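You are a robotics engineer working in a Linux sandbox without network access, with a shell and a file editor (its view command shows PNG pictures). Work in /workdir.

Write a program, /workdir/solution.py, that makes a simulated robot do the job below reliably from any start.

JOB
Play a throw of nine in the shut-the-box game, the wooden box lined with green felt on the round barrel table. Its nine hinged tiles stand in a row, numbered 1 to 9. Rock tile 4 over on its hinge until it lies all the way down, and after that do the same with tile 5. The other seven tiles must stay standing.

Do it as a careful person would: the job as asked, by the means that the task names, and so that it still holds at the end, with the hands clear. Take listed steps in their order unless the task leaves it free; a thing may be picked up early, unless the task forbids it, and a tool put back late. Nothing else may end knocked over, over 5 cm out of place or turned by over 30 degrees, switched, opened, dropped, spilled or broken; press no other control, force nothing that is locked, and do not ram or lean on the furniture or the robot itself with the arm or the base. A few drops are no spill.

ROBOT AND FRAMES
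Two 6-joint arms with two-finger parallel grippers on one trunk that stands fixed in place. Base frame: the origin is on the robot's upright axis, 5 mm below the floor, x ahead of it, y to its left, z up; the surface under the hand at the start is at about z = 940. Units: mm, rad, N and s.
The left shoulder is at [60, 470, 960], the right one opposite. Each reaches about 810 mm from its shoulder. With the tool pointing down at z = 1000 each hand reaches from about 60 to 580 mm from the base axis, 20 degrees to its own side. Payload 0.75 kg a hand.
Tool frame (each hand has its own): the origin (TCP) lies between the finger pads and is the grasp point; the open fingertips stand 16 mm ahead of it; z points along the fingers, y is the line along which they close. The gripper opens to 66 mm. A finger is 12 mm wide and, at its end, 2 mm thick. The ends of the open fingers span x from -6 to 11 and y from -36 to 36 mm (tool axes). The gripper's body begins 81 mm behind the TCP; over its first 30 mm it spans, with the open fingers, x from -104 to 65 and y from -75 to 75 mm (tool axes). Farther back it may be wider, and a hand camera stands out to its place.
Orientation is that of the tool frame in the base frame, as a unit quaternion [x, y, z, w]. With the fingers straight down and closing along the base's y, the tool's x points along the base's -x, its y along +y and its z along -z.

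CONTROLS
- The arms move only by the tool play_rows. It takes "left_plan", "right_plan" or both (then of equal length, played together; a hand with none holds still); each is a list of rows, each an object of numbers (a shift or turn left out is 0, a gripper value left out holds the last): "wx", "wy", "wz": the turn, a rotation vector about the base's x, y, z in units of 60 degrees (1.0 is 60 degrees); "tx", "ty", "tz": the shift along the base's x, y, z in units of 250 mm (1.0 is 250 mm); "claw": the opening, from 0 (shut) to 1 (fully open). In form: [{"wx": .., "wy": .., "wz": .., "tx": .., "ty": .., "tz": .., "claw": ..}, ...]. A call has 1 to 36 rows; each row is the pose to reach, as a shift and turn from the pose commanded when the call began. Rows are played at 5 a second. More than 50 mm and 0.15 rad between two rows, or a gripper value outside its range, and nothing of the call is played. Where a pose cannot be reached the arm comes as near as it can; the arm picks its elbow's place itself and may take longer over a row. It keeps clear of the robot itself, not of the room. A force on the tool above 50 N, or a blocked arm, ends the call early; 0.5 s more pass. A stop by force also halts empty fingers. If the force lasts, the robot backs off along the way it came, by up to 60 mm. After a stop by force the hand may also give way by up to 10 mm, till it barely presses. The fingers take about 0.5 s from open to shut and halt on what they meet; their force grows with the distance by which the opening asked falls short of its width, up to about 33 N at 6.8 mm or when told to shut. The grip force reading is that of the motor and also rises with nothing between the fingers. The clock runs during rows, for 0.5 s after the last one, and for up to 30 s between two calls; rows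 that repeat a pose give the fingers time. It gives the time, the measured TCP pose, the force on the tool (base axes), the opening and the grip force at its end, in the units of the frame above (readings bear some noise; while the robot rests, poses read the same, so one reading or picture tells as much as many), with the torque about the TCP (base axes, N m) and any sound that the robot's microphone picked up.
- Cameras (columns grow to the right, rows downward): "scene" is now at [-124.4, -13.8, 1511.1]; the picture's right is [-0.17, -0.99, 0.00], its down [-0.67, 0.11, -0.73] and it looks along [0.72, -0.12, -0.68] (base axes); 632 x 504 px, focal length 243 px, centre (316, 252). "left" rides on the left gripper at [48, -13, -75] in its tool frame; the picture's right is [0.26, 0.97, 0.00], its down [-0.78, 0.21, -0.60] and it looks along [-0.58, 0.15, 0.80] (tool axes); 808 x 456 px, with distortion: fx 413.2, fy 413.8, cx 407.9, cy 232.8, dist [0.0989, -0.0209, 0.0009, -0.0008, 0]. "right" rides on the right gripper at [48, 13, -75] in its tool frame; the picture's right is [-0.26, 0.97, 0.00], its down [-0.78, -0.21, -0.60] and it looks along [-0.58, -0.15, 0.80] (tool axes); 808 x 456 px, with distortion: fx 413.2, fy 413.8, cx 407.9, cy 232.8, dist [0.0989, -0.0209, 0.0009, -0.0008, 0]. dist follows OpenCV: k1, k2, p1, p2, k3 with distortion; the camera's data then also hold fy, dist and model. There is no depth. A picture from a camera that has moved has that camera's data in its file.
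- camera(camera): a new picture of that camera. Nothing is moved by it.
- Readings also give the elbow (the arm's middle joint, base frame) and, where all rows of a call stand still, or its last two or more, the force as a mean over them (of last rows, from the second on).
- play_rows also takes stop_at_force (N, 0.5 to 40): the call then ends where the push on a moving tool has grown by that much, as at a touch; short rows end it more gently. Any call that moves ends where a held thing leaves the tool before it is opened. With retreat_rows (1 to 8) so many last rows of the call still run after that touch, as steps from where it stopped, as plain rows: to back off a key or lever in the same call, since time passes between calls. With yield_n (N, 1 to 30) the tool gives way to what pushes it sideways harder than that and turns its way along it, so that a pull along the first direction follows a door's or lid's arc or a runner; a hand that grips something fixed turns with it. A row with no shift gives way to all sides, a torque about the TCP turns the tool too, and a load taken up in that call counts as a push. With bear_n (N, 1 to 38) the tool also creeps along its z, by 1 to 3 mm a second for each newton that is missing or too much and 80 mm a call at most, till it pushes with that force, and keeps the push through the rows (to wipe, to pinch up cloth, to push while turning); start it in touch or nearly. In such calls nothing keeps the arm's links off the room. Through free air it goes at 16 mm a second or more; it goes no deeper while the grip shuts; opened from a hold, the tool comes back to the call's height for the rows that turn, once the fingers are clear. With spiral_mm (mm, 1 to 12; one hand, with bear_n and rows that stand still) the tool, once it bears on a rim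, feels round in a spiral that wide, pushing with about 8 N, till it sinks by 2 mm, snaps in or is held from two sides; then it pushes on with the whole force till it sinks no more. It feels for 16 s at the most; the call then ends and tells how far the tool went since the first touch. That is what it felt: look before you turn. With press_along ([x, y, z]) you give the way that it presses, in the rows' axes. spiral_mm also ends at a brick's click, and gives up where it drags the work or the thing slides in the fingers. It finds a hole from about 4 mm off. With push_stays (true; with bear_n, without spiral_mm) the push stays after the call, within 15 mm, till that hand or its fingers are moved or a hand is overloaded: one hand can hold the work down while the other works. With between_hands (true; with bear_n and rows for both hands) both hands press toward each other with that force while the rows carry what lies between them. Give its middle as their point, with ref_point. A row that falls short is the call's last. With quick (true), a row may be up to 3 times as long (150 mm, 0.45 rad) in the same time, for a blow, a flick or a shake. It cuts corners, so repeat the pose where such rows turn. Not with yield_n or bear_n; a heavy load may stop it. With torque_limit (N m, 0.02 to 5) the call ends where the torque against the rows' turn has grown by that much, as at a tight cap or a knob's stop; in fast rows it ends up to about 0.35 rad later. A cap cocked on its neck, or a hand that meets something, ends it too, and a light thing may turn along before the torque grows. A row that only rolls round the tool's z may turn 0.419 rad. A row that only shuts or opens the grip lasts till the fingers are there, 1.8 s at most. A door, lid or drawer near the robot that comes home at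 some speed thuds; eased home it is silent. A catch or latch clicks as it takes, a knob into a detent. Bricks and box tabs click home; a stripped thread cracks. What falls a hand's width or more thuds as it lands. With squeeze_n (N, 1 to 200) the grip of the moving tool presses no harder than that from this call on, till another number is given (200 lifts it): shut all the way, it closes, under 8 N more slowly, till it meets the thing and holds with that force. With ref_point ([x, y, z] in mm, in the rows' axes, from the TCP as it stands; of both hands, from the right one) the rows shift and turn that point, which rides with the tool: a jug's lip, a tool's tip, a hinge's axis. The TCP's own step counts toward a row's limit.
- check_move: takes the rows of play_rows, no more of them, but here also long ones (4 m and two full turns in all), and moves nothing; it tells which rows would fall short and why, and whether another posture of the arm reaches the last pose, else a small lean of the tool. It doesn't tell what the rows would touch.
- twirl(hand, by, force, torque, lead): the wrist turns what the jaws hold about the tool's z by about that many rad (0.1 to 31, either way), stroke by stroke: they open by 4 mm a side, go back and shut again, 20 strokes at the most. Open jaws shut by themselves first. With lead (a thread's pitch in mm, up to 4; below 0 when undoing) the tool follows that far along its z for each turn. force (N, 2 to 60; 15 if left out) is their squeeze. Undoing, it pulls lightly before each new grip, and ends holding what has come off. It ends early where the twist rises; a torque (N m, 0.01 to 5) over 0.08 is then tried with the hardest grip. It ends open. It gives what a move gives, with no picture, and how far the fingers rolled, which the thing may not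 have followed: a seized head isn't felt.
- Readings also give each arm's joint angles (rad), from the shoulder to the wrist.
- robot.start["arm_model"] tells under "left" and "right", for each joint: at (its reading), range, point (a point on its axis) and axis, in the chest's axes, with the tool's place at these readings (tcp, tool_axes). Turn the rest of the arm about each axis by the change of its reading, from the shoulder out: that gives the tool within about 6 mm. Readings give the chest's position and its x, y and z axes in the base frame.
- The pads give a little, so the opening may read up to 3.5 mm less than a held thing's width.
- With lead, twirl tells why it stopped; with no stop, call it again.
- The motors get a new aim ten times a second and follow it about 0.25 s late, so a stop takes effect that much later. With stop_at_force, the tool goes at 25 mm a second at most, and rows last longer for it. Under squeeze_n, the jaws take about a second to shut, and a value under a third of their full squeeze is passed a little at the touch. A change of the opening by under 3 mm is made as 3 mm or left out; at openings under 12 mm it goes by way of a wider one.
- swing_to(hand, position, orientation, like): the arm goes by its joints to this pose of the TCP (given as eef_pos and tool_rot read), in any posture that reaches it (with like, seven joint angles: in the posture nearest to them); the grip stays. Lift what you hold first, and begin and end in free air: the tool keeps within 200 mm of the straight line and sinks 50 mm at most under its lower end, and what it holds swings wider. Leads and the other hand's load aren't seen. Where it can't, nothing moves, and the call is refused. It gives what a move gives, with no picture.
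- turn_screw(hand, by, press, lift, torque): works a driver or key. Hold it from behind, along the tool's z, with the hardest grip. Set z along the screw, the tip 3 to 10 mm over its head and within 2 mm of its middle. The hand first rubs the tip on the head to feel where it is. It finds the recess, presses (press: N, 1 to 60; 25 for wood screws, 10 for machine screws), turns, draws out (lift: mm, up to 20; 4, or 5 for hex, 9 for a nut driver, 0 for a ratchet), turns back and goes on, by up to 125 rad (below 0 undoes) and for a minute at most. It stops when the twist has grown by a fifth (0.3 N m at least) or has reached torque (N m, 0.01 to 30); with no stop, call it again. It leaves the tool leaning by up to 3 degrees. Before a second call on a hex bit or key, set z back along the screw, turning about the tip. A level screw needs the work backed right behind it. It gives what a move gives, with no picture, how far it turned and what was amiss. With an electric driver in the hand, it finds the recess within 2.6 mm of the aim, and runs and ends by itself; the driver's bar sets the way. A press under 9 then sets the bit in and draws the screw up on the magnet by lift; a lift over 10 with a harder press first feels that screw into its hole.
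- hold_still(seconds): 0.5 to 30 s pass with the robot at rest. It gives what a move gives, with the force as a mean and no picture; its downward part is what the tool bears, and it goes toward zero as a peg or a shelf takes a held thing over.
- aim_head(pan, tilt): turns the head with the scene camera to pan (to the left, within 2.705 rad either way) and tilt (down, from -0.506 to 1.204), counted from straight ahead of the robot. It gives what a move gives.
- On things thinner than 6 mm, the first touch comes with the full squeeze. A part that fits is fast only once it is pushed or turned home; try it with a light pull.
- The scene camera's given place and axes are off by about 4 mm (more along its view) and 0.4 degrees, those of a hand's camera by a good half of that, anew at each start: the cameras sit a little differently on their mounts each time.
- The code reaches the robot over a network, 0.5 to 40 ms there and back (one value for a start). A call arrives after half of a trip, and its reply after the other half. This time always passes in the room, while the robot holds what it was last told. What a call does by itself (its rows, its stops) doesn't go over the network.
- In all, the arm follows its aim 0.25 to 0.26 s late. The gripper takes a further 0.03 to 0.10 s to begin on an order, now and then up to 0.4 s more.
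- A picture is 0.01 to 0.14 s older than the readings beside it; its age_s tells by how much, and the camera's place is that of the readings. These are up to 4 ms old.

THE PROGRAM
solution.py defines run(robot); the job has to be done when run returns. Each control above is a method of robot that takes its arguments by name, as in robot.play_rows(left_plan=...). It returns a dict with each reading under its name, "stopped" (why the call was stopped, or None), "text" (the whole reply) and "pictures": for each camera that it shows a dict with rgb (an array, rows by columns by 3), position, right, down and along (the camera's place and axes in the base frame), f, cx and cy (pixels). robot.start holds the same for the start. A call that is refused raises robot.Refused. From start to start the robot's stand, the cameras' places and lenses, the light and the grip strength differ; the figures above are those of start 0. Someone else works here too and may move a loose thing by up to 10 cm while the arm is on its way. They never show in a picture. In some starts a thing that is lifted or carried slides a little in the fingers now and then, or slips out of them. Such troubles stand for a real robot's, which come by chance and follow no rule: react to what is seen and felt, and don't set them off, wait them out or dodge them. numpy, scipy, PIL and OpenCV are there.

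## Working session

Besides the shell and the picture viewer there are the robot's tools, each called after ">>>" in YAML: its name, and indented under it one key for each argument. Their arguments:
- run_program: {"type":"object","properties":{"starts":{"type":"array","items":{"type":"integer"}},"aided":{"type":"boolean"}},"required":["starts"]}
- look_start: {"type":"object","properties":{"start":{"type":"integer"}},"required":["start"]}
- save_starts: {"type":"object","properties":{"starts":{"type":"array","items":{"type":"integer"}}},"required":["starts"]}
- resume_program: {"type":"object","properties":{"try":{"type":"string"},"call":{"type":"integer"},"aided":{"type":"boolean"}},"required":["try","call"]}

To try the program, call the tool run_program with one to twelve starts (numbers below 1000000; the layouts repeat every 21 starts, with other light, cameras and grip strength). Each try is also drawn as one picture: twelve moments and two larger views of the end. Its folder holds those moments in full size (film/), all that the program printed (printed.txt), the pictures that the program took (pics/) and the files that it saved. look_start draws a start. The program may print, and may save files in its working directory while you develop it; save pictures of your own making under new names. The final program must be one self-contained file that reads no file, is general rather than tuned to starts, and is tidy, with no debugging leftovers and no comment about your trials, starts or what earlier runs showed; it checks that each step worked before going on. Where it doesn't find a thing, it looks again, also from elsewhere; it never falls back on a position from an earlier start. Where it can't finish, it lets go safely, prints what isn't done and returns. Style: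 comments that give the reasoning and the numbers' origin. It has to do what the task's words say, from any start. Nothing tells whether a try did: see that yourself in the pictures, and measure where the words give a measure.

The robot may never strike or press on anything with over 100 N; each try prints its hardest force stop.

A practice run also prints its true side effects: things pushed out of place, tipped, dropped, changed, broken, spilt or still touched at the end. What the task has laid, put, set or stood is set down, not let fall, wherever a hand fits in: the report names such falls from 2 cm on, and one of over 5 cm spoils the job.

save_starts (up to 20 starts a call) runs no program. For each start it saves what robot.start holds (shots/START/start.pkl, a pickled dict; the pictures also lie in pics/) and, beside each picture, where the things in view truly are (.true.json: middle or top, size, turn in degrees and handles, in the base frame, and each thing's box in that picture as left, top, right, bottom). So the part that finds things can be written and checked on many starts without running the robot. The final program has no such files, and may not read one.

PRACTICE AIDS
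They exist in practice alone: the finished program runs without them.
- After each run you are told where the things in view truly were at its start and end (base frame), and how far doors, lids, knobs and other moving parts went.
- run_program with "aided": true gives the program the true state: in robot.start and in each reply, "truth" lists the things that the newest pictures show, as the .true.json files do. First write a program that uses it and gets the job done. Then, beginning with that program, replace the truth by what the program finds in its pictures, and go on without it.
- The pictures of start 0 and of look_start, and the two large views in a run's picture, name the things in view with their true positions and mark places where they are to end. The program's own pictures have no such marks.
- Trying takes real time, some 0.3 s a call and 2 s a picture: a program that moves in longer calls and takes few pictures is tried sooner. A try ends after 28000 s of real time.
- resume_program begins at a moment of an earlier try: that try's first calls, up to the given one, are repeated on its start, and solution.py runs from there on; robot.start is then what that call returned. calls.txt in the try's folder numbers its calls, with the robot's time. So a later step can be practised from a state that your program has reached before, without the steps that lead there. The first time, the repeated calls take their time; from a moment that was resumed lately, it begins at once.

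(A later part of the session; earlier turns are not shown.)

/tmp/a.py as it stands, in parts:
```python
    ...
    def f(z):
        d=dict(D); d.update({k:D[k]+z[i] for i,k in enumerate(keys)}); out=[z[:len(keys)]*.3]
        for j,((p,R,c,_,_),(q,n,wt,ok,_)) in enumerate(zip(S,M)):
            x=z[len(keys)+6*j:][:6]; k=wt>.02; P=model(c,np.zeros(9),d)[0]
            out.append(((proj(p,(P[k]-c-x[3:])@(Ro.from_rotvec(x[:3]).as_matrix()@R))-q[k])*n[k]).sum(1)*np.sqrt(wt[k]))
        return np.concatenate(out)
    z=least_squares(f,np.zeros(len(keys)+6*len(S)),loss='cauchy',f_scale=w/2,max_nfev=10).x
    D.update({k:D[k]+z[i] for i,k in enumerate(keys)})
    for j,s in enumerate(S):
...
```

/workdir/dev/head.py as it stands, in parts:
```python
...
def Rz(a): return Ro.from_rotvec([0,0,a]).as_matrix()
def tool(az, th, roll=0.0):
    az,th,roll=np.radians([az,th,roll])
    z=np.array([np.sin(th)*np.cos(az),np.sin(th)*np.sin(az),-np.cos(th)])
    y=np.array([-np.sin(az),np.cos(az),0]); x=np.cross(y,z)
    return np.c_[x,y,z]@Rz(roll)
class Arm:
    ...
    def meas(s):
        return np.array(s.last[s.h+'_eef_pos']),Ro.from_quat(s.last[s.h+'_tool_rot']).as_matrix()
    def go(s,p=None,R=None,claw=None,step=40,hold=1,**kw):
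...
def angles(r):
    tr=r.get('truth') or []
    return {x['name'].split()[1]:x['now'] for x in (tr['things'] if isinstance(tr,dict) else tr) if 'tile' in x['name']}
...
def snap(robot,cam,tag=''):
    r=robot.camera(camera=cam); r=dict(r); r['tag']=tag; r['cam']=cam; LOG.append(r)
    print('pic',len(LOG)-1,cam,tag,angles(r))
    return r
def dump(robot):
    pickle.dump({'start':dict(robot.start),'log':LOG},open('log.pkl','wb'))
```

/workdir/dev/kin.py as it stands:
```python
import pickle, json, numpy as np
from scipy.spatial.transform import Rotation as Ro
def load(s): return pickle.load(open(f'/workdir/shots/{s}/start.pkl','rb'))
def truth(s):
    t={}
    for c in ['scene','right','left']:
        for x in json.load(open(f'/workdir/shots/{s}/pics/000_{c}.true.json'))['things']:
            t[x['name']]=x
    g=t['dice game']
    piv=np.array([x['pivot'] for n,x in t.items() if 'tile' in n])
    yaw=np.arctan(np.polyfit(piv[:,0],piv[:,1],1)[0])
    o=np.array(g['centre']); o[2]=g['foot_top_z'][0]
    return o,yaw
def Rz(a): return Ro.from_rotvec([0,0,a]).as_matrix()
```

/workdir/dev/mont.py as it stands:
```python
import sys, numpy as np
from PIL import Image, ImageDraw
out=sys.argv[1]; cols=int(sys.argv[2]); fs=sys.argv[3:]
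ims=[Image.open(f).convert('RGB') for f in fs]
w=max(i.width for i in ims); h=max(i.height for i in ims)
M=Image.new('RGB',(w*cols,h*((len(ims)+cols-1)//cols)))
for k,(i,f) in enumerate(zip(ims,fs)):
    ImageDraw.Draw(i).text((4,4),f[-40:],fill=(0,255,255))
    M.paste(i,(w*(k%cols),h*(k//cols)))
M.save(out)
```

View /tmp/z.png

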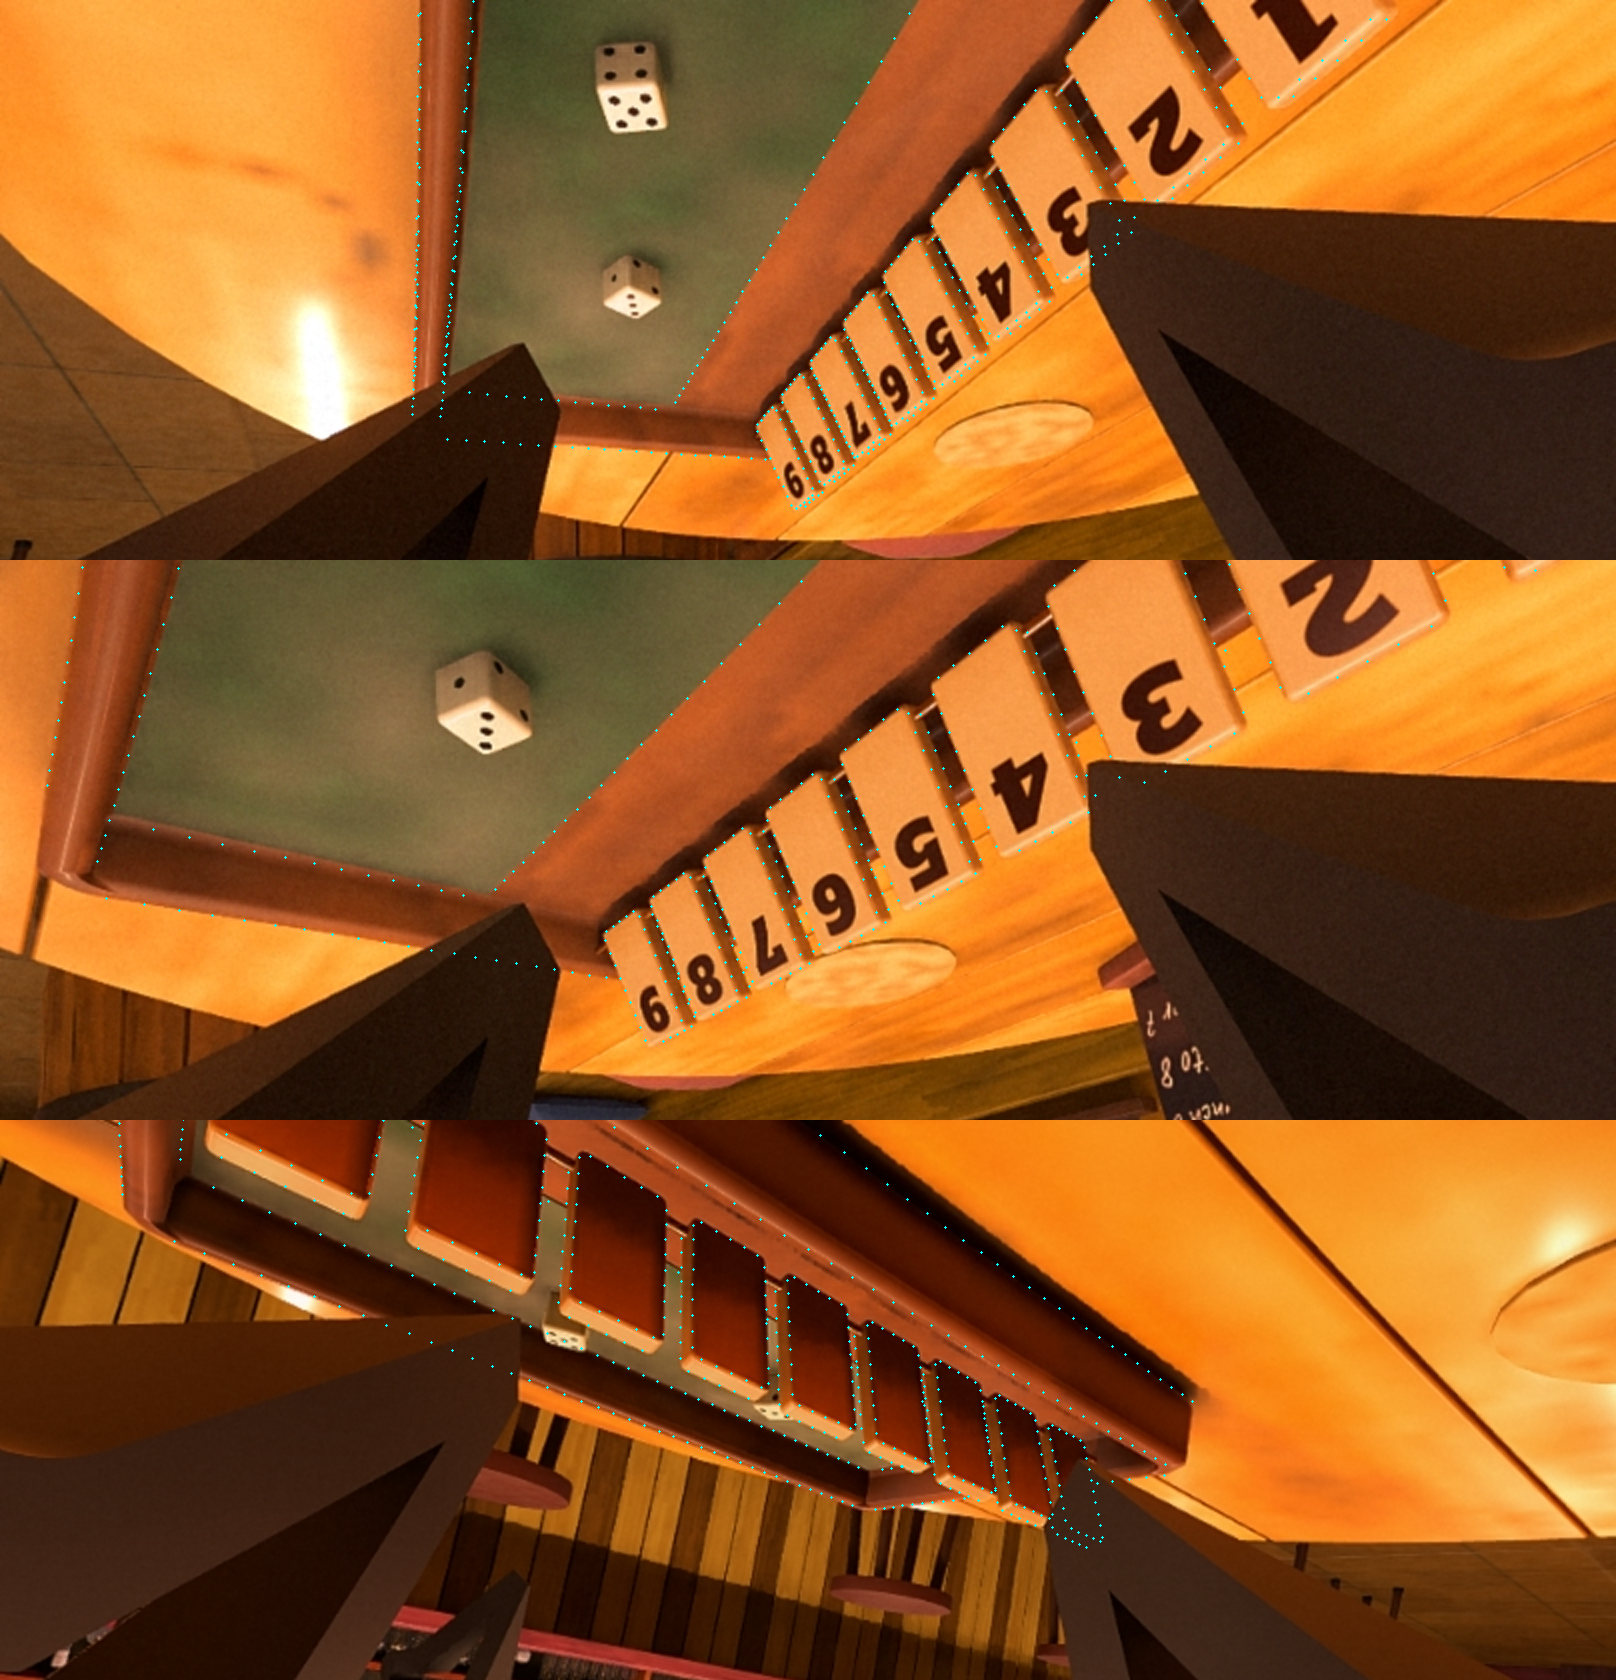

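```bash
cd /workdir; sed -i "s/D=dict(D0); keys=.*/D=dict(D0,t=7,wall=11,wr=5,felt=13); keys=['w','t','l1','wall','wr','felt','fz','h','wy','wx','r']/; s/d=dict(D); d.update({k:D\[k\]+z\[i\] for i,k in enumerate(keys)});/d=dict(D); d.update({k:D[k]+z[i] for i,k in enumerate(keys)}); d['l0']=42-d['l1'];/; s/^    D.update({k:D\[k\]+z\[i\] for i,k in enumerate(keys)})/    D.update({k:D[k]+z[i] for i,k in enumerate(keys)}); D['l0']=42-D['l1']/; s/k=wt>.02; P=model(c,np.zeros(9),d)\[0\]/P,_,_,G=model(c,np.zeros(9),d); k=(wt>.02)\&(G!=13)/" /tmp/a.py; python3 /tmp/a.py
cat > dev/clear.py <<'E'
import sys; sys.path.insert(0,'/workdir/dev')
from kin import *
from head import tool
# finger surface points, tool frame, origin at the near(+x) corner of the tip
def finger(hull=True):
    P=[]
    for s in np.arange(0,70,1.5):
        xl=(0.36 if hull else 0.27)*s; xu=-11-0.26*s; y=2+(0.35 if hull else .32)*s
        for a in np.linspace(0,1,9):
            P+=[(xl,-y+2*y*a,-s),(xu,-y+2*y*a,-s),(xu+(xl-xu)*a,y,-s),(xu+(xl-xu)*a,-y,-s)]
    return np.array(P)
F=finger()
def sd(P,n,ang):
    a=np.radians(20-ang); u=np.array([0,np.sin(a),np.cos(a)]); v=np.array([0,np.cos(a),-np.sin(a)])
    q=np.abs((P-np.array([34.*n,60,22])-21*u)@np.c_[[1,0,0],v,u])-[13,3.5,24]
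    return (np.linalg.norm(np.maximum(q,0),axis=1)+np.minimum(q.max(1),0)).min()
def contact(R,ang,x,r):
    a=np.radians(20-ang); u=np.array([0,np.sin(a),np.cos(a)]); v=np.array([0,np.cos(a),-np.sin(a)])
    Q=F@R.T; p=np.array([x,60,22])+r*u+3.5*v
    while sd(Q+p,0,ang)<-0.1: p=p+0.25*v
    return Q+p
if __name__=='__main__':
  for az,th in [(-41,66),(-45,55),(-45,45),(-45,32),(-55,70),(-55,60),(-55,50),(-65,65),(-65,55),(-75,65),(-90,65)]:
    for roll in (-30,0,30):
        R=tool(az,th,roll)
        print(az,th,roll,' '.join('r%d:'%r+str([round(float(min(sd(contact(R,a,x,r),-1,0),sd(contact(R,a,x,r),1,0)))) for a in(0,20,30,40,50,60)]) for x,r in((6,37),(6,41))))
E
python3 dev/clear.py
```

```text
[-0.93 -2.86 -2.6 ] [-3.61 13.83  2.52] 0.6205947749104245
[-1.46 -1.3  -2.64] [-5.6  11.07  2.06] 0.6209654033248337
[-0.63 -2.37 -0.74] [ 4.28  1.44 -0.83] 0.6407295916326138
{'w': 23.9, 't': 4.7, 'l1': 44.6, 'wall': 11.4, 'wr': 3.6, 'felt': 14.8, 'fz': 8.8, 'h': 29.4, 'wy': 100.7, 'wx': 170.4, 'r': -2.7}
{'w': 23.8, 't': 4.5, 'l1': 44.6, 'wall': 11.7, 'wr': 4.8, 'felt': 14.7, 'fz': 8.9, 'h': 29.4, 'wy': 100.9, 'wx': 171.0, 'r': -3.0}
{'w': 23.8, 't': 4.5, 'l1': 44.7, 'wall': 12.4, 'wr': 10.1, 'felt': 14.5, 'fz': 9.3, 'h': 31.2, 'wy': 101.0, 'wx': 171.8, 'r': -3.0}
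{'w': 23.9, 't': 4.6, 'l1': 44.8, 'wall': 13.0, 'wr': 16.5, 'felt': 14.6, 'fz': 9.0, 'h': 32.6, 'wy': 101.0, 'wx': 172.9, 'r': -2.8}
{'w': 23.8, 't': 4.5, 'l1': 44.8, 'wall': 13.1, 'wr': 18.6, 'felt': 14.6, 'fz': 8.9, 'h': 33.3, 'wy': 101.2, 'wx': 173.2, 'r': -3.0}
{'w': 23.8, 't': 4.5, 'l1': 44.8, 'wall': 13.1, 'wr': 18.8, 'felt': 14.7, 'fz': 8.8, 'h': 33.5, 'wy': 101.1, 'wx': 173.9, 'r': -3.0}
[-1.08 -2.6  -2.69] [-3.28 14.24  4.03]
[-1.3  -1.79 -3.16] [-7.12 13.14 -1.49]
[-0.42 -2.17 -0.99] [4.94 3.07 1.41]
-41 66 -30 r37:[5, 1, -1, -3, -3, -3] r41:[6, 4, 2, -1, -3, -3]
-41 66 0 r37:[11, -1, -3, -3, -3, -3] r41:[11, 1, 0, 0, -2, -3]
-41 66 30 r37:[9, 3, -1, -3, -3, -3] r41:[11, 3, -1, -3, -3, -3]
-45 55 -30 r37:[7, 6, 5, 3, 0, -3] r41:[8, 9, 8, 6, 2, -1]
-45 55 0 r37:[10, 3, 2, 2, 1, 0] r41:[10, 6, 6, 6, 5, 3]
-45 55 30 r37:[11, 8, 3, -1, -1, -3] r41:[14, 8, 5, 2, 1, 0]
-45 45 -30 r37:[7, 7, 9, 8, 6, 3] r41:[6, 9, 12, 11, 8, 5]
-45 45 0 r37:[9, 7, 6, 8, 8, 7] r41:[8, 10, 10, 12, 12, 11]
-45 45 30 r37:[12, 10, 8, 5, 5, 5] r41:[12, 11, 9, 7, 9, 9]
-45 32 -30 r37:[6, 6, 11, 14, 13, 11] r41:[5, 7, 13, 17, 16, 15]
-45 32 0 r37:[8, 8, 12, 15, 16, 17] r41:[7, 11, 16, 18, 20, 20]
-45 32 30 r37:[12, 12, 13, 11, 12, 14] r41:[11, 13, 14, 14, 16, 18]
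-55 70 -30 r37:[8, 2, 0, -2, -3, -3] r41:[9, 5, 3, 0, -3, -3]
-55 70 0 r37:[11, 5, -1, -3, -3, -3] r41:[12, 4, 0, -2, -3, -3]
-55 70 30 r37:[12, 6, 2, -1, -3, -3] r41:[14, 7, 3, -1, -3, -3]
-55 60 -30 r37:[7, 6, 4, 2, 0, -2] r41:[7, 9, 8, 5, 2, -1]
-55 60 0 r37:[10, 6, 1, 0, -2, -3] r41:[11, 6, 4, 3, 2, 0]
-55 60 30 r37:[13, 9, 5, 1, -2, -3] r41:[15, 10, 6, 1, -2, -3]
-55 50 -30 r37:[7, 7, 9, 8, 5, 3] r41:[6, 10, 12, 11, 8, 5]
-55 50 0 r37:[10, 8, 6, 5, 4, 3] r41:[10, 10, 8, 8, 8, 7]
-55 50 30 r37:[14, 12, 9, 5, 2, -1] r41:[14, 13, 10, 7, 3, 2]
-65 65 -30 r37:[7, 7, 4, 2, 0, -2] r41:[8, 10, 7, 5, 2, -1]
-65 65 0 r37:[11, 10, 5, 0, -3, -3] r41:[12, 9, 5, 1, -1, -3]
-65 65 30 r37:[14, 11, 8, 4, 0, -2] r41:[15, 12, 8, 5, 1, -2]
-65 55 -30 r37:[7, 7, 8, 7, 5, 3] r41:[7, 10, 11, 10, 8, 5]
-65 55 0 r37:[11, 11, 7, 4, 1, 0] r41:[11, 11, 9, 6, 4, 3]
-65 55 30 r37:[14, 13, 11, 8, 4, 0] r41:[15, 13, 12, 8, 4, 0]
-75 65 -30 r37:[7, 7, 8, 5, 2, -1] r41:[8, 10, 10, 7, 5, 1]
-75 65 0 r37:[12, 12, 10, 6, 2, -1] r41:[12, 12, 10, 5, 1, -1]
-75 65 30 r37:[15, 11, 10, 8, 5, 1] r41:[14, 11, 11, 9, 6, 2]
-90 65 -30 r37:[7, 6, 6, 4, 2, 0] r41:[8, 8, 8, 6, 4, 2]
-90 65 0 r37:[12, 8, 6, 3, 1, 0] r41:[12, 8, 6, 4, 1, -1]
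-90 65 30 r37:[15, 7, 5, 2, 0, -1] r41:[13, 8, 6, 5, 3, 1]
```

```bash
cd /workdir; cat > dev/e6.py <<'E'
def run(robot):
    o,yaw=np.array([616.,-68,939]),np.radians(2.2); B=Rz(yaw)
    r=Arm(robot,'right'); l=Arm(robot,'left')
    W=lambda *p:o+B@np.array(p,float)
    def cur(a):
        mp,mR=a.meas(); return B.T@(mp+16*mR[:,2]-o)
    def tip(a,p,R,**k):
        x=a.go(W(*p)-16*R[:,2],R,**k)
        print('   tip',cur(a),{k:v for k,v in angles(x).items() if abs(v)>0.05},[(t['centre'],t['yaw']) for t in x['truth'] if t['name']=='dice game']); return x
    def servo(a,p):
        x=a.go(a.p+B@(np.array(p)-cur(a)))
        print('   tip',np.array(p),cur(a),{k:v for k,v in angles(x).items() if abs(v)>0.05},[(t['centre'],t['yaw']) for t in x['truth'] if t['name']=='dice game']); return x
    l.go(l.p+[-15,15,50]); l.go(l.p+[-50,80,10],claw=1); snap(robot,'left')
    r.go(claw=.5,hold=3); r.go(r.p+[0,0,100])
    tip(r,(-80,-50,125),tool(55,38),claw=1); snap(robot,'right')
    R=tool(42,50)
    tip(r,(-60,10,100),R); snap(robot,'right')
    tip(r,(-45,30,92),R,claw=0,hold=3); snap(robot,'right')
    off=np.array([2,-9,-4.])
    servo(r,np.array([-30,60,80])+off); snap(robot,'right'); snap(robot,'left')
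    for ang in (36,36,36,44,52,60,68,76,84,92,100,108,108):
        a=np.radians(ang-20-4.4); p=np.array([-30,60-45*np.sin(a)+8,22+45*np.cos(a)-3])
        servo(r,p+off)
        if ang in (52,76,100): snap(robot,'right'); snap(robot,'left')
    r.go(r.p+[0,0,70])
    tip(r,(-80,-50,125),tool(55,38),claw=1); snap(robot,'right')
    dump(robot)
E
cat dev/head.py dev/e6.py > solution.py
```

```text
(no output)
```

>>> resume_program:
  try: "006_start1"
  call: 34
  aided: true

```text
start 1: the program ran to its end; ended at 53 s after 36 calls; force stops 0; side effects: dice box five was not taken as far as it goes; picture: runs/007_start1/film.png
truly, at the start (base frame, mm): number four tile middle [577.0, -9.0, 981.0], turned to -0.0 degrees (shut 0.0, open 105.0); number five tile middle [611.0, -7.0, 981.0], turned to -0.0 degrees (shut 0.0, open 105.0); cork coaster middle [410.0, 237.0, 940.0], turned -178.0 degrees; number one tile middle [475.0, -13.0, 981.0], turned to -0.0 degrees (shut 0.0, open 105.0); number two tile middle [509.0, -12.0, 981.0], turned to -0.0 degrees (shut 0.0, open 105.0); number three tile middle [543.0, -10.0, 981.0], turned to -0.0 degrees (shut 0.0, open 105.0); die middle [576.0, -126.0, 955.0], turned -153.0 degrees; dice game middle [614.0, -75.0, 954.0], turned 2.0 degrees; number six tile middle [645.0, -6.0, 981.0], turned to -0.0 degrees (shut 0.0, open 105.0)
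truly, at the end (base frame, mm): number four tile middle [580.0, -30.0, 963.0], turned to 105.0 degrees (shut 0.0, open 105.0); number five tile middle [613.0, -1.0, 981.0], turned to -0.0 degrees (shut 0.0, open 105.0); number two tile middle [511.0, -5.0, 981.0], turned to -0.0 degrees (shut 0.0, open 105.0); die middle [578.0, -119.0, 955.0], turned -152.0 degrees; number one tile middle [477.0, -6.0, 981.0], turned to -0.0 degrees (shut 0.0, open 105.0); number three tile middle [545.0, -4.0, 981.0], turned to 0.2 degrees (shut 0.0, open 105.0); dice game middle [616.0, -68.0, 954.0], turned 2.0 degrees; die middle [667.0, -96.0, 955.0], turned -113.0 degrees; number six tile middle [647.0, 1.0, 981.0], turned to -0.0 degrees (shut 0.0, open 105.0); number seven tile middle [681.0, 2.0, 981.0], turned to -0.0 degrees (shut 0.0, open 105.0); cork coaster middle [410.0, 237.0, 940.0], turned -178.0 degrees; number eight tile middle [715.0, 4.0, 981.0], turned to -0.0 degrees (shut 0.0, open 105.0); number nine tile middle [749.0, 5.0, 981.0], turned to -0.0 degrees (shut 0.0, open 105.0); table menu middle [648.0, 297.0, 1017.0], turned -148.0 degrees; cork coaster middle [774.0, 173.0, 940.0], turned -178.0 degrees
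truly, parts that move: number four tile turns from 0 (shut) to 105 (open) degrees: -0 at the start, -0 to 105 on the way, 105 at the end; number five tile turns from 0 (shut) to 105 (open) degrees: -0 at the start, -0 to -0 on the way, -0 at the end; number one tile turns from 0 (shut) to 105 (open) degrees: -0 at the start, -0 to -0 on the way, -0 at the end; number two tile turns from 0 (shut) to 105 (open) degrees: -0 at the start, -0 to -0 on the way, -0 at the end; number three tile turns from 0 (shut) to 105 (open) degrees: -0 at the start, -0 to 0.2 on the way, 0.2 at the end; number six tile turns from 0 (shut) to 105 (open) degrees: -0 at the start, -0 to -0 on the way, -0 at the end; number seven tile turns from 0 (shut) to 105 (open) degrees: -0 at the start, -0 to -0 on the way, -0 at the end; number eight tile turns from 0 (shut) to 105 (open) degrees: -0 at the start, -0 to -0 on the way, -0 at the end
  28.4  36.6] {'four': 88.6, 'three': 0.2} [([616.0, -68.0, 954.0], 2.0)]
pic 8 right  {'four': 88.6, 'five': -0.0, 'three': 0.2, 'two': -0.0, 'six': -0.0, 'one': -0.0, 'seven': -0.0, 'eight': -0.0, 'nine': -0.0}
pic 9 left  {'four': 88.6, 'five': -0.0, 'three': 0.2, 'two': -0.0, 'six': -0.0, 'one': -0.0, 'seven': -0.0, 'eight': -0.0, 'nine': -0.0}
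right cmd [582.  -64.8 997.5] err [ -0.9   6.3 -13.3] rot [0.2 1.1 0.1] F [16.7, 15.6, 4.0] stop None q [0.646, 0.602, 0.0, 1.168, 0.154, 0.52, -0.182] []
   tip [-28.   20.2  37.8] [-25.3  18.7  34.8] {'four': 97.6, 'three': 0.2} [([616.0, -68.0, 954.0], 2.0)]
right cmd [579.3 -66.2 994.9] err [ -1.7   3.9 -14.7] rot [-0.1  1.4 -0. ] F [17.4, 13.6, 5.2] stop None q [0.644, 0.588, 0.0, 1.201, 0.159, 0.508, -0.187] []
   tip [-28.   17.4  32.1] [-29.   15.   30.7] {'four': 105.0, 'three': 0.2} [([616.0, -68.0, 954.0], 2.0)]
right cmd [580.3 -65.8 990.4] err [-2.1  3.3 -9.9] rot [0.  1.3 0. ] F [14.1, 11.4, 5.2] stop None q [0.642, 0.588, 0.0, 1.203, 0.162, 0.503, -0.192] []
   tip [-28.   15.4  26.2] [-28.4  14.8  31. ] {'four': 105.0, 'three': 0.2} [([616.0, -68.0, 954.0], 2.0)]
pic 10 right  {'four': 105.0, 'five': -0.0, 'three': 0.2, 'two': -0.0, 'six': -0.0, 'one': -0.0, 'seven': -0.0, 'eight': -0.0, 'nine': -0.0}
pic 11 left  {'four': 105.0, 'five': -0.0, 'three': 0.2, 'two': -0.0, 'six': -0.0, 'one': -0.0, 'seven': -0.0, 'eight': -0.0, 'nine': -0.0}
right cmd [580.7 -66.3 979.4] err [-0.7  4.4  0.5] rot [0.9 0.  0. ] F [16.2, 13.8, 10.0] stop None q [0.642, 0.586, 0.0, 1.22, 0.178, 0.463, -0.209] []
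   tip [-28.   14.3  20. ] [-26.3  15.5  30.7] {'four': 105.0, 'three': 0.2} [([616.0, -68.0, 954.0], 2.0)]
right cmd [579.1 -67.5 968.7] err [ 0.8  5.4 10.9] rot [ 1.5 -0.8 -0.1] F [14.9, 11.7, 12.6] stop None q [0.641, 0.581, 0.0, 1.241, 0.19, 0.428, -0.223] []
   tip [-28.   14.3  20. ] [-26.3  15.4  30.7] {'four': 105.0, 'three': 0.2} [([616.0, -68.0, 954.0], 2.0)]
right cmd [ 579.1  -67.5 1038.7] err [ -1.1   4.  -32.1] rot [-1.1  2.6  0. ] F [-3.2, -2.5, -8.3] stop None q [0.642, 0.581, 0.0, 1.11, 0.133, 0.632, -0.157] []
right cmd [ 532.3 -129.1 1076.6] err [  1.4   3.3 -23.9] rot [-0.7  2.7 -0.5] F [10.8, 7.6, -1.8] stop None q [0.541, 0.428, 0.0, 1.122, 0.304, 1.037, -0.482] []
   tip [-79.  -46.9 100.7] {'four': 105.0, 'three': 0.2} [([616.0, -68.0, 954.0], 2.0)]
pic 12 right  {'four': 105.0, 'five': -0.0, 'two': -0.0, 'one': -0.0, 'three': 0.2, 'six': -0.0, 'seven': -0.0, 'eight': -0.0, 'nine': -0.0}
```

```bash
cd /workdir/runs/007_start1; grep -v ^pic printed.txt | cut -c1-130; cd pics; ls *.png; python3 /workdir/dev/mont.py /tmp/m.png 2 $(ls *right.png *left.png | sort | tail -12 | sed -n '1p;2p;4,5p;8,9p;11,12p')
```

```text
left cmd [ 562.6    7.1 1059.3] err [ -4.9 -16.1 -28.9] rot [ 1.3  2.  -1.3] F [14.9, -12.0, -2.6] stop None q [0.677, 0.648, 0.0,
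left cmd [ 512.6   87.1 1069.3] err [ -7.8 -16.3 -18.8] rot [ 0.9  1.7 -1.5] F [17.2, -11.9, 1.4] stop None q [0.609, 0.304, 0.0, 
right cmd [ 605.1 -175.1  966.9] err [-0.3  0.6 -0.8] rot [ 0.2  0.  -0.4] F [-6.2, -4.7, 2.4] stop None q [0.576, 0.663, 0.0, 0.9
right cmd [ 605.1 -175.1 1066.9] err [0.2 2.4 0.1] rot [ 0.6 -0.1 -0.4] F [2.6, 1.5, 5.3] stop None q [0.578, 0.759, 0.0, 0.459, -
right cmd [ 532.3 -129.1 1076.6] err [  4.2   5.  -21.5] rot [-0.6  2.4 -0.4] F [20.1, 12.3, 4.2] stop None q [0.541, 0.436, 0.0, 
   tip [-76.1 -45.3 103.2] {'four': 36.9, 'three': 0.2} [([616.0, -68.0, 954.0], 2.0)]
right cmd [ 546.6  -68.5 1049.3] err [-0.7  1.3  0.1] rot [ 0.4  0.5 -0.2] F [3.7, 2.0, 6.6] stop None q [0.677, 0.435, 0.0, 1.234
   tip [-60.7  11.4 100.1] {'four': 36.9, 'three': 0.2} [([616.0, -68.0, 954.0], 2.0)]
right cmd [ 560.8  -48.  1041.3] err [-1.  -0.1 -4.9] rot [ 0.1  0.7 -0.3] F [-17.2, -14.7, -5.5] stop None q [0.689, 0.531, 0.0, 
   tip [-46.1  29.9  87. ] {'four': 36.9, 'three': 0.2} [([616.0, -68.0, 954.0], 2.0)]
right cmd [ 578.   -26.1 1030.3] err [-1.3  0.  -6.9] rot [ 0.   0.8 -0.3] F [-19.4, -18.3, -7.1] stop None q [0.702, 0.653, 0.0, 
   tip [-28.  51.  76.] [-28.3  51.2  74. ] {'four': 36.9, 'three': 0.2} [([616.0, -68.0, 954.0], 2.0)]
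right cmd [ 578.4  -27.3 1015.4] err [-1.4  1.3 -2. ] rot [ 0.3  0.6 -0.4] F [5.3, 4.8, 7.9] stop None q [0.702, 0.654, 0.0, 0.981
   tip [-28.   50.   59.1] [-28.   51.3  64.1] {'four': 36.9, 'three': 0.2} [([616.0, -68.0, 954.0], 2.0)]
right cmd [ 578.4  -28.7 1010.4] err [-0.5  3.1  0.5] rot [ 0.7  0.2 -0.3] F [11.9, 10.9, 11.6] stop None q [0.702, 0.653, 0.0, 0.
   tip [-28.   50.   59.1] [-27.   51.7  61.7] {'four': 36.9, 'three': 0.2} [([616.0, -68.0, 954.0], 2.0)]
right cmd [ 577.5  -30.5 1007.8] err [0.4 4.6 3.1] rot [ 0.9 -0.5 -0.3] F [17.3, 15.7, 12.8] stop None q [0.702, 0.648, 0.0, 1.012
   tip [-28.   50.   59.1] [-26.9  51.5  61.8] {'four': 36.9, 'three': 0.2} [([616.0, -68.0, 954.0], 2.0)]
right cmd [ 576.7  -38.2 1003.3] err [1.5 2.  4.2] rot [ 0.8 -0.6 -0.4] F [16.3, 12.8, 12.8] stop None q [0.688, 0.621, 0.0, 1.07,
   tip [-28.   43.9  57.4] [-27.   41.1  58.4] {'four': 50.4, 'three': 0.2} [([616.0, -68.0, 954.0], 2.0)]
right cmd [575.8 -41.2 999.8] err [2.7 1.1 5.8] rot [ 0.9 -0.6 -0.4] F [14.6, 11.1, 12.6] stop None q [0.682, 0.613, 0.0, 1.093, 0
   tip [-28.   38.2  54.9] [-26.8  37.3  56.5] {'four': 55.7, 'three': 0.2} [([616.0, -68.0, 954.0], 2.0)]
right cmd [574.8 -45.7 994.8] err [ 3.2 -1.3  0.8] rot [ 0.5 -0.1 -0.4] F [12.4, 7.3, 8.5] stop None q [0.672, 0.604, 0.0, 1.134, 
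   tip [-28.   32.8  51.6] [-27.7  30.3  46.4] {'four': 72.3, 'three': 0.2} [([616.0, -68.0, 954.0], 2.0)]
right cmd [574.6 -48.  996. ] err [-0.3  3.  -4.1] rot [ 0.5  0.4 -0.1] F [12.2, 11.1, 9.1] stop None q [0.675, 0.604, 0.0, 1.145,
   tip [-28.   28.   47.6] [-31.4  32.5  42.6] {'four': 72.5, 'three': 0.2} [([616.0, -68.0, 954.0], 2.0)]
right cmd [578.3 -56.7 996.4] err [ -3.6   7.6 -10.4] rot [0.4 1.  0.3] F [17.3, 16.5, 6.5] stop None q [0.667, 0.604, 0.0, 1.161,
   tip [-28.   23.7  43. ] [-31.3  28.4  36.6] {'four': 88.6, 'three': 0.2} [([616.0, -68.0, 954.0], 2.0)]
right cmd [582.  -64.8 997.5] err [ -0.9   6.3 -13.3] rot [0.2 1.1 0.1] F [16.7, 15.6, 4.0] stop None q [0.646, 0.602, 0.0, 1.168,
   tip [-28.   20.2  37.8] [-25.3  18.7  34.8] {'four': 97.6, 'three': 0.2} [([616.0, -68.0, 954.0], 2.0)]
right cmd [579.3 -66.2 994.9] err [ -1.7   3.9 -14.7] rot [-0.1  1.4 -0. ] F [17.4, 13.6, 5.2] stop None q [0.644, 0.588, 0.0, 1.2
   tip [-28.   17.4  32.1] [-29.   15.   30.7] {'four': 105.0, 'three': 0.2} [([616.0, -68.0, 954.0], 2.0)]
right cmd [580.3 -65.8 990.4] err [-2.1  3.3 -9.9] rot [0.  1.3 0. ] F [14.1, 11.4, 5.2] stop None q [0.642, 0.588, 0.0, 1.203, 0.
   tip [-28.   15.4  26.2] [-28.4  14.8  31. ] {'four': 105.0, 'three': 0.2} [([616.0, -68.0, 954.0], 2.0)]
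right cmd [580.7 -66.3 979.4] err [-0.7  4.4  0.5] rot [0.9 0.  0. ] F [16.2, 13.8, 10.0] stop None q [0.642, 0.586, 0.0, 1.22, 0.
   tip [-28.   14.3  20. ] [-26.3  15.5  30.7] {'four': 105.0, 'three': 0.2} [([616.0, -68.0, 954.0], 2.0)]
right cmd [579.1 -67.5 968.7] err [ 0.8  5.4 10.9] rot [ 1.5 -0.8 -0.1] F [14.9, 11.7, 12.6] stop None q [0.641, 0.581, 0.0, 1.241
   tip [-28.   14.3  20. ] [-26.3  15.4  30.7] {'four': 105.0, 'three': 0.2} [([616.0, -68.0, 954.0], 2.0)]
right cmd [ 579.1  -67.5 1038.7] err [ -1.1   4.  -32.1] rot [-1.1  2.6  0. ] F [-3.2, -2.5, -8.3] stop None q [0.642, 0.581, 0.0,
right cmd [ 532.3 -129.1 1076.6] err [  1.4   3.3 -23.9] rot [-0.7  2.7 -0.5] F [10.8, 7.6, -1.8] stop None q [0.541, 0.428, 0.0, 
   tip [-79.  -46.9 100.7] {'four': 105.0, 'three': 0.2} [([616.0, -68.0, 954.0], 2.0)]
043_left.png
048_right.png
050_right.png
052_right.png
054_right.png
055_left.png
062_right.png
063_left.png
068_right.png
069_left.png
073_right.png
074_left.png
080_right.png
```

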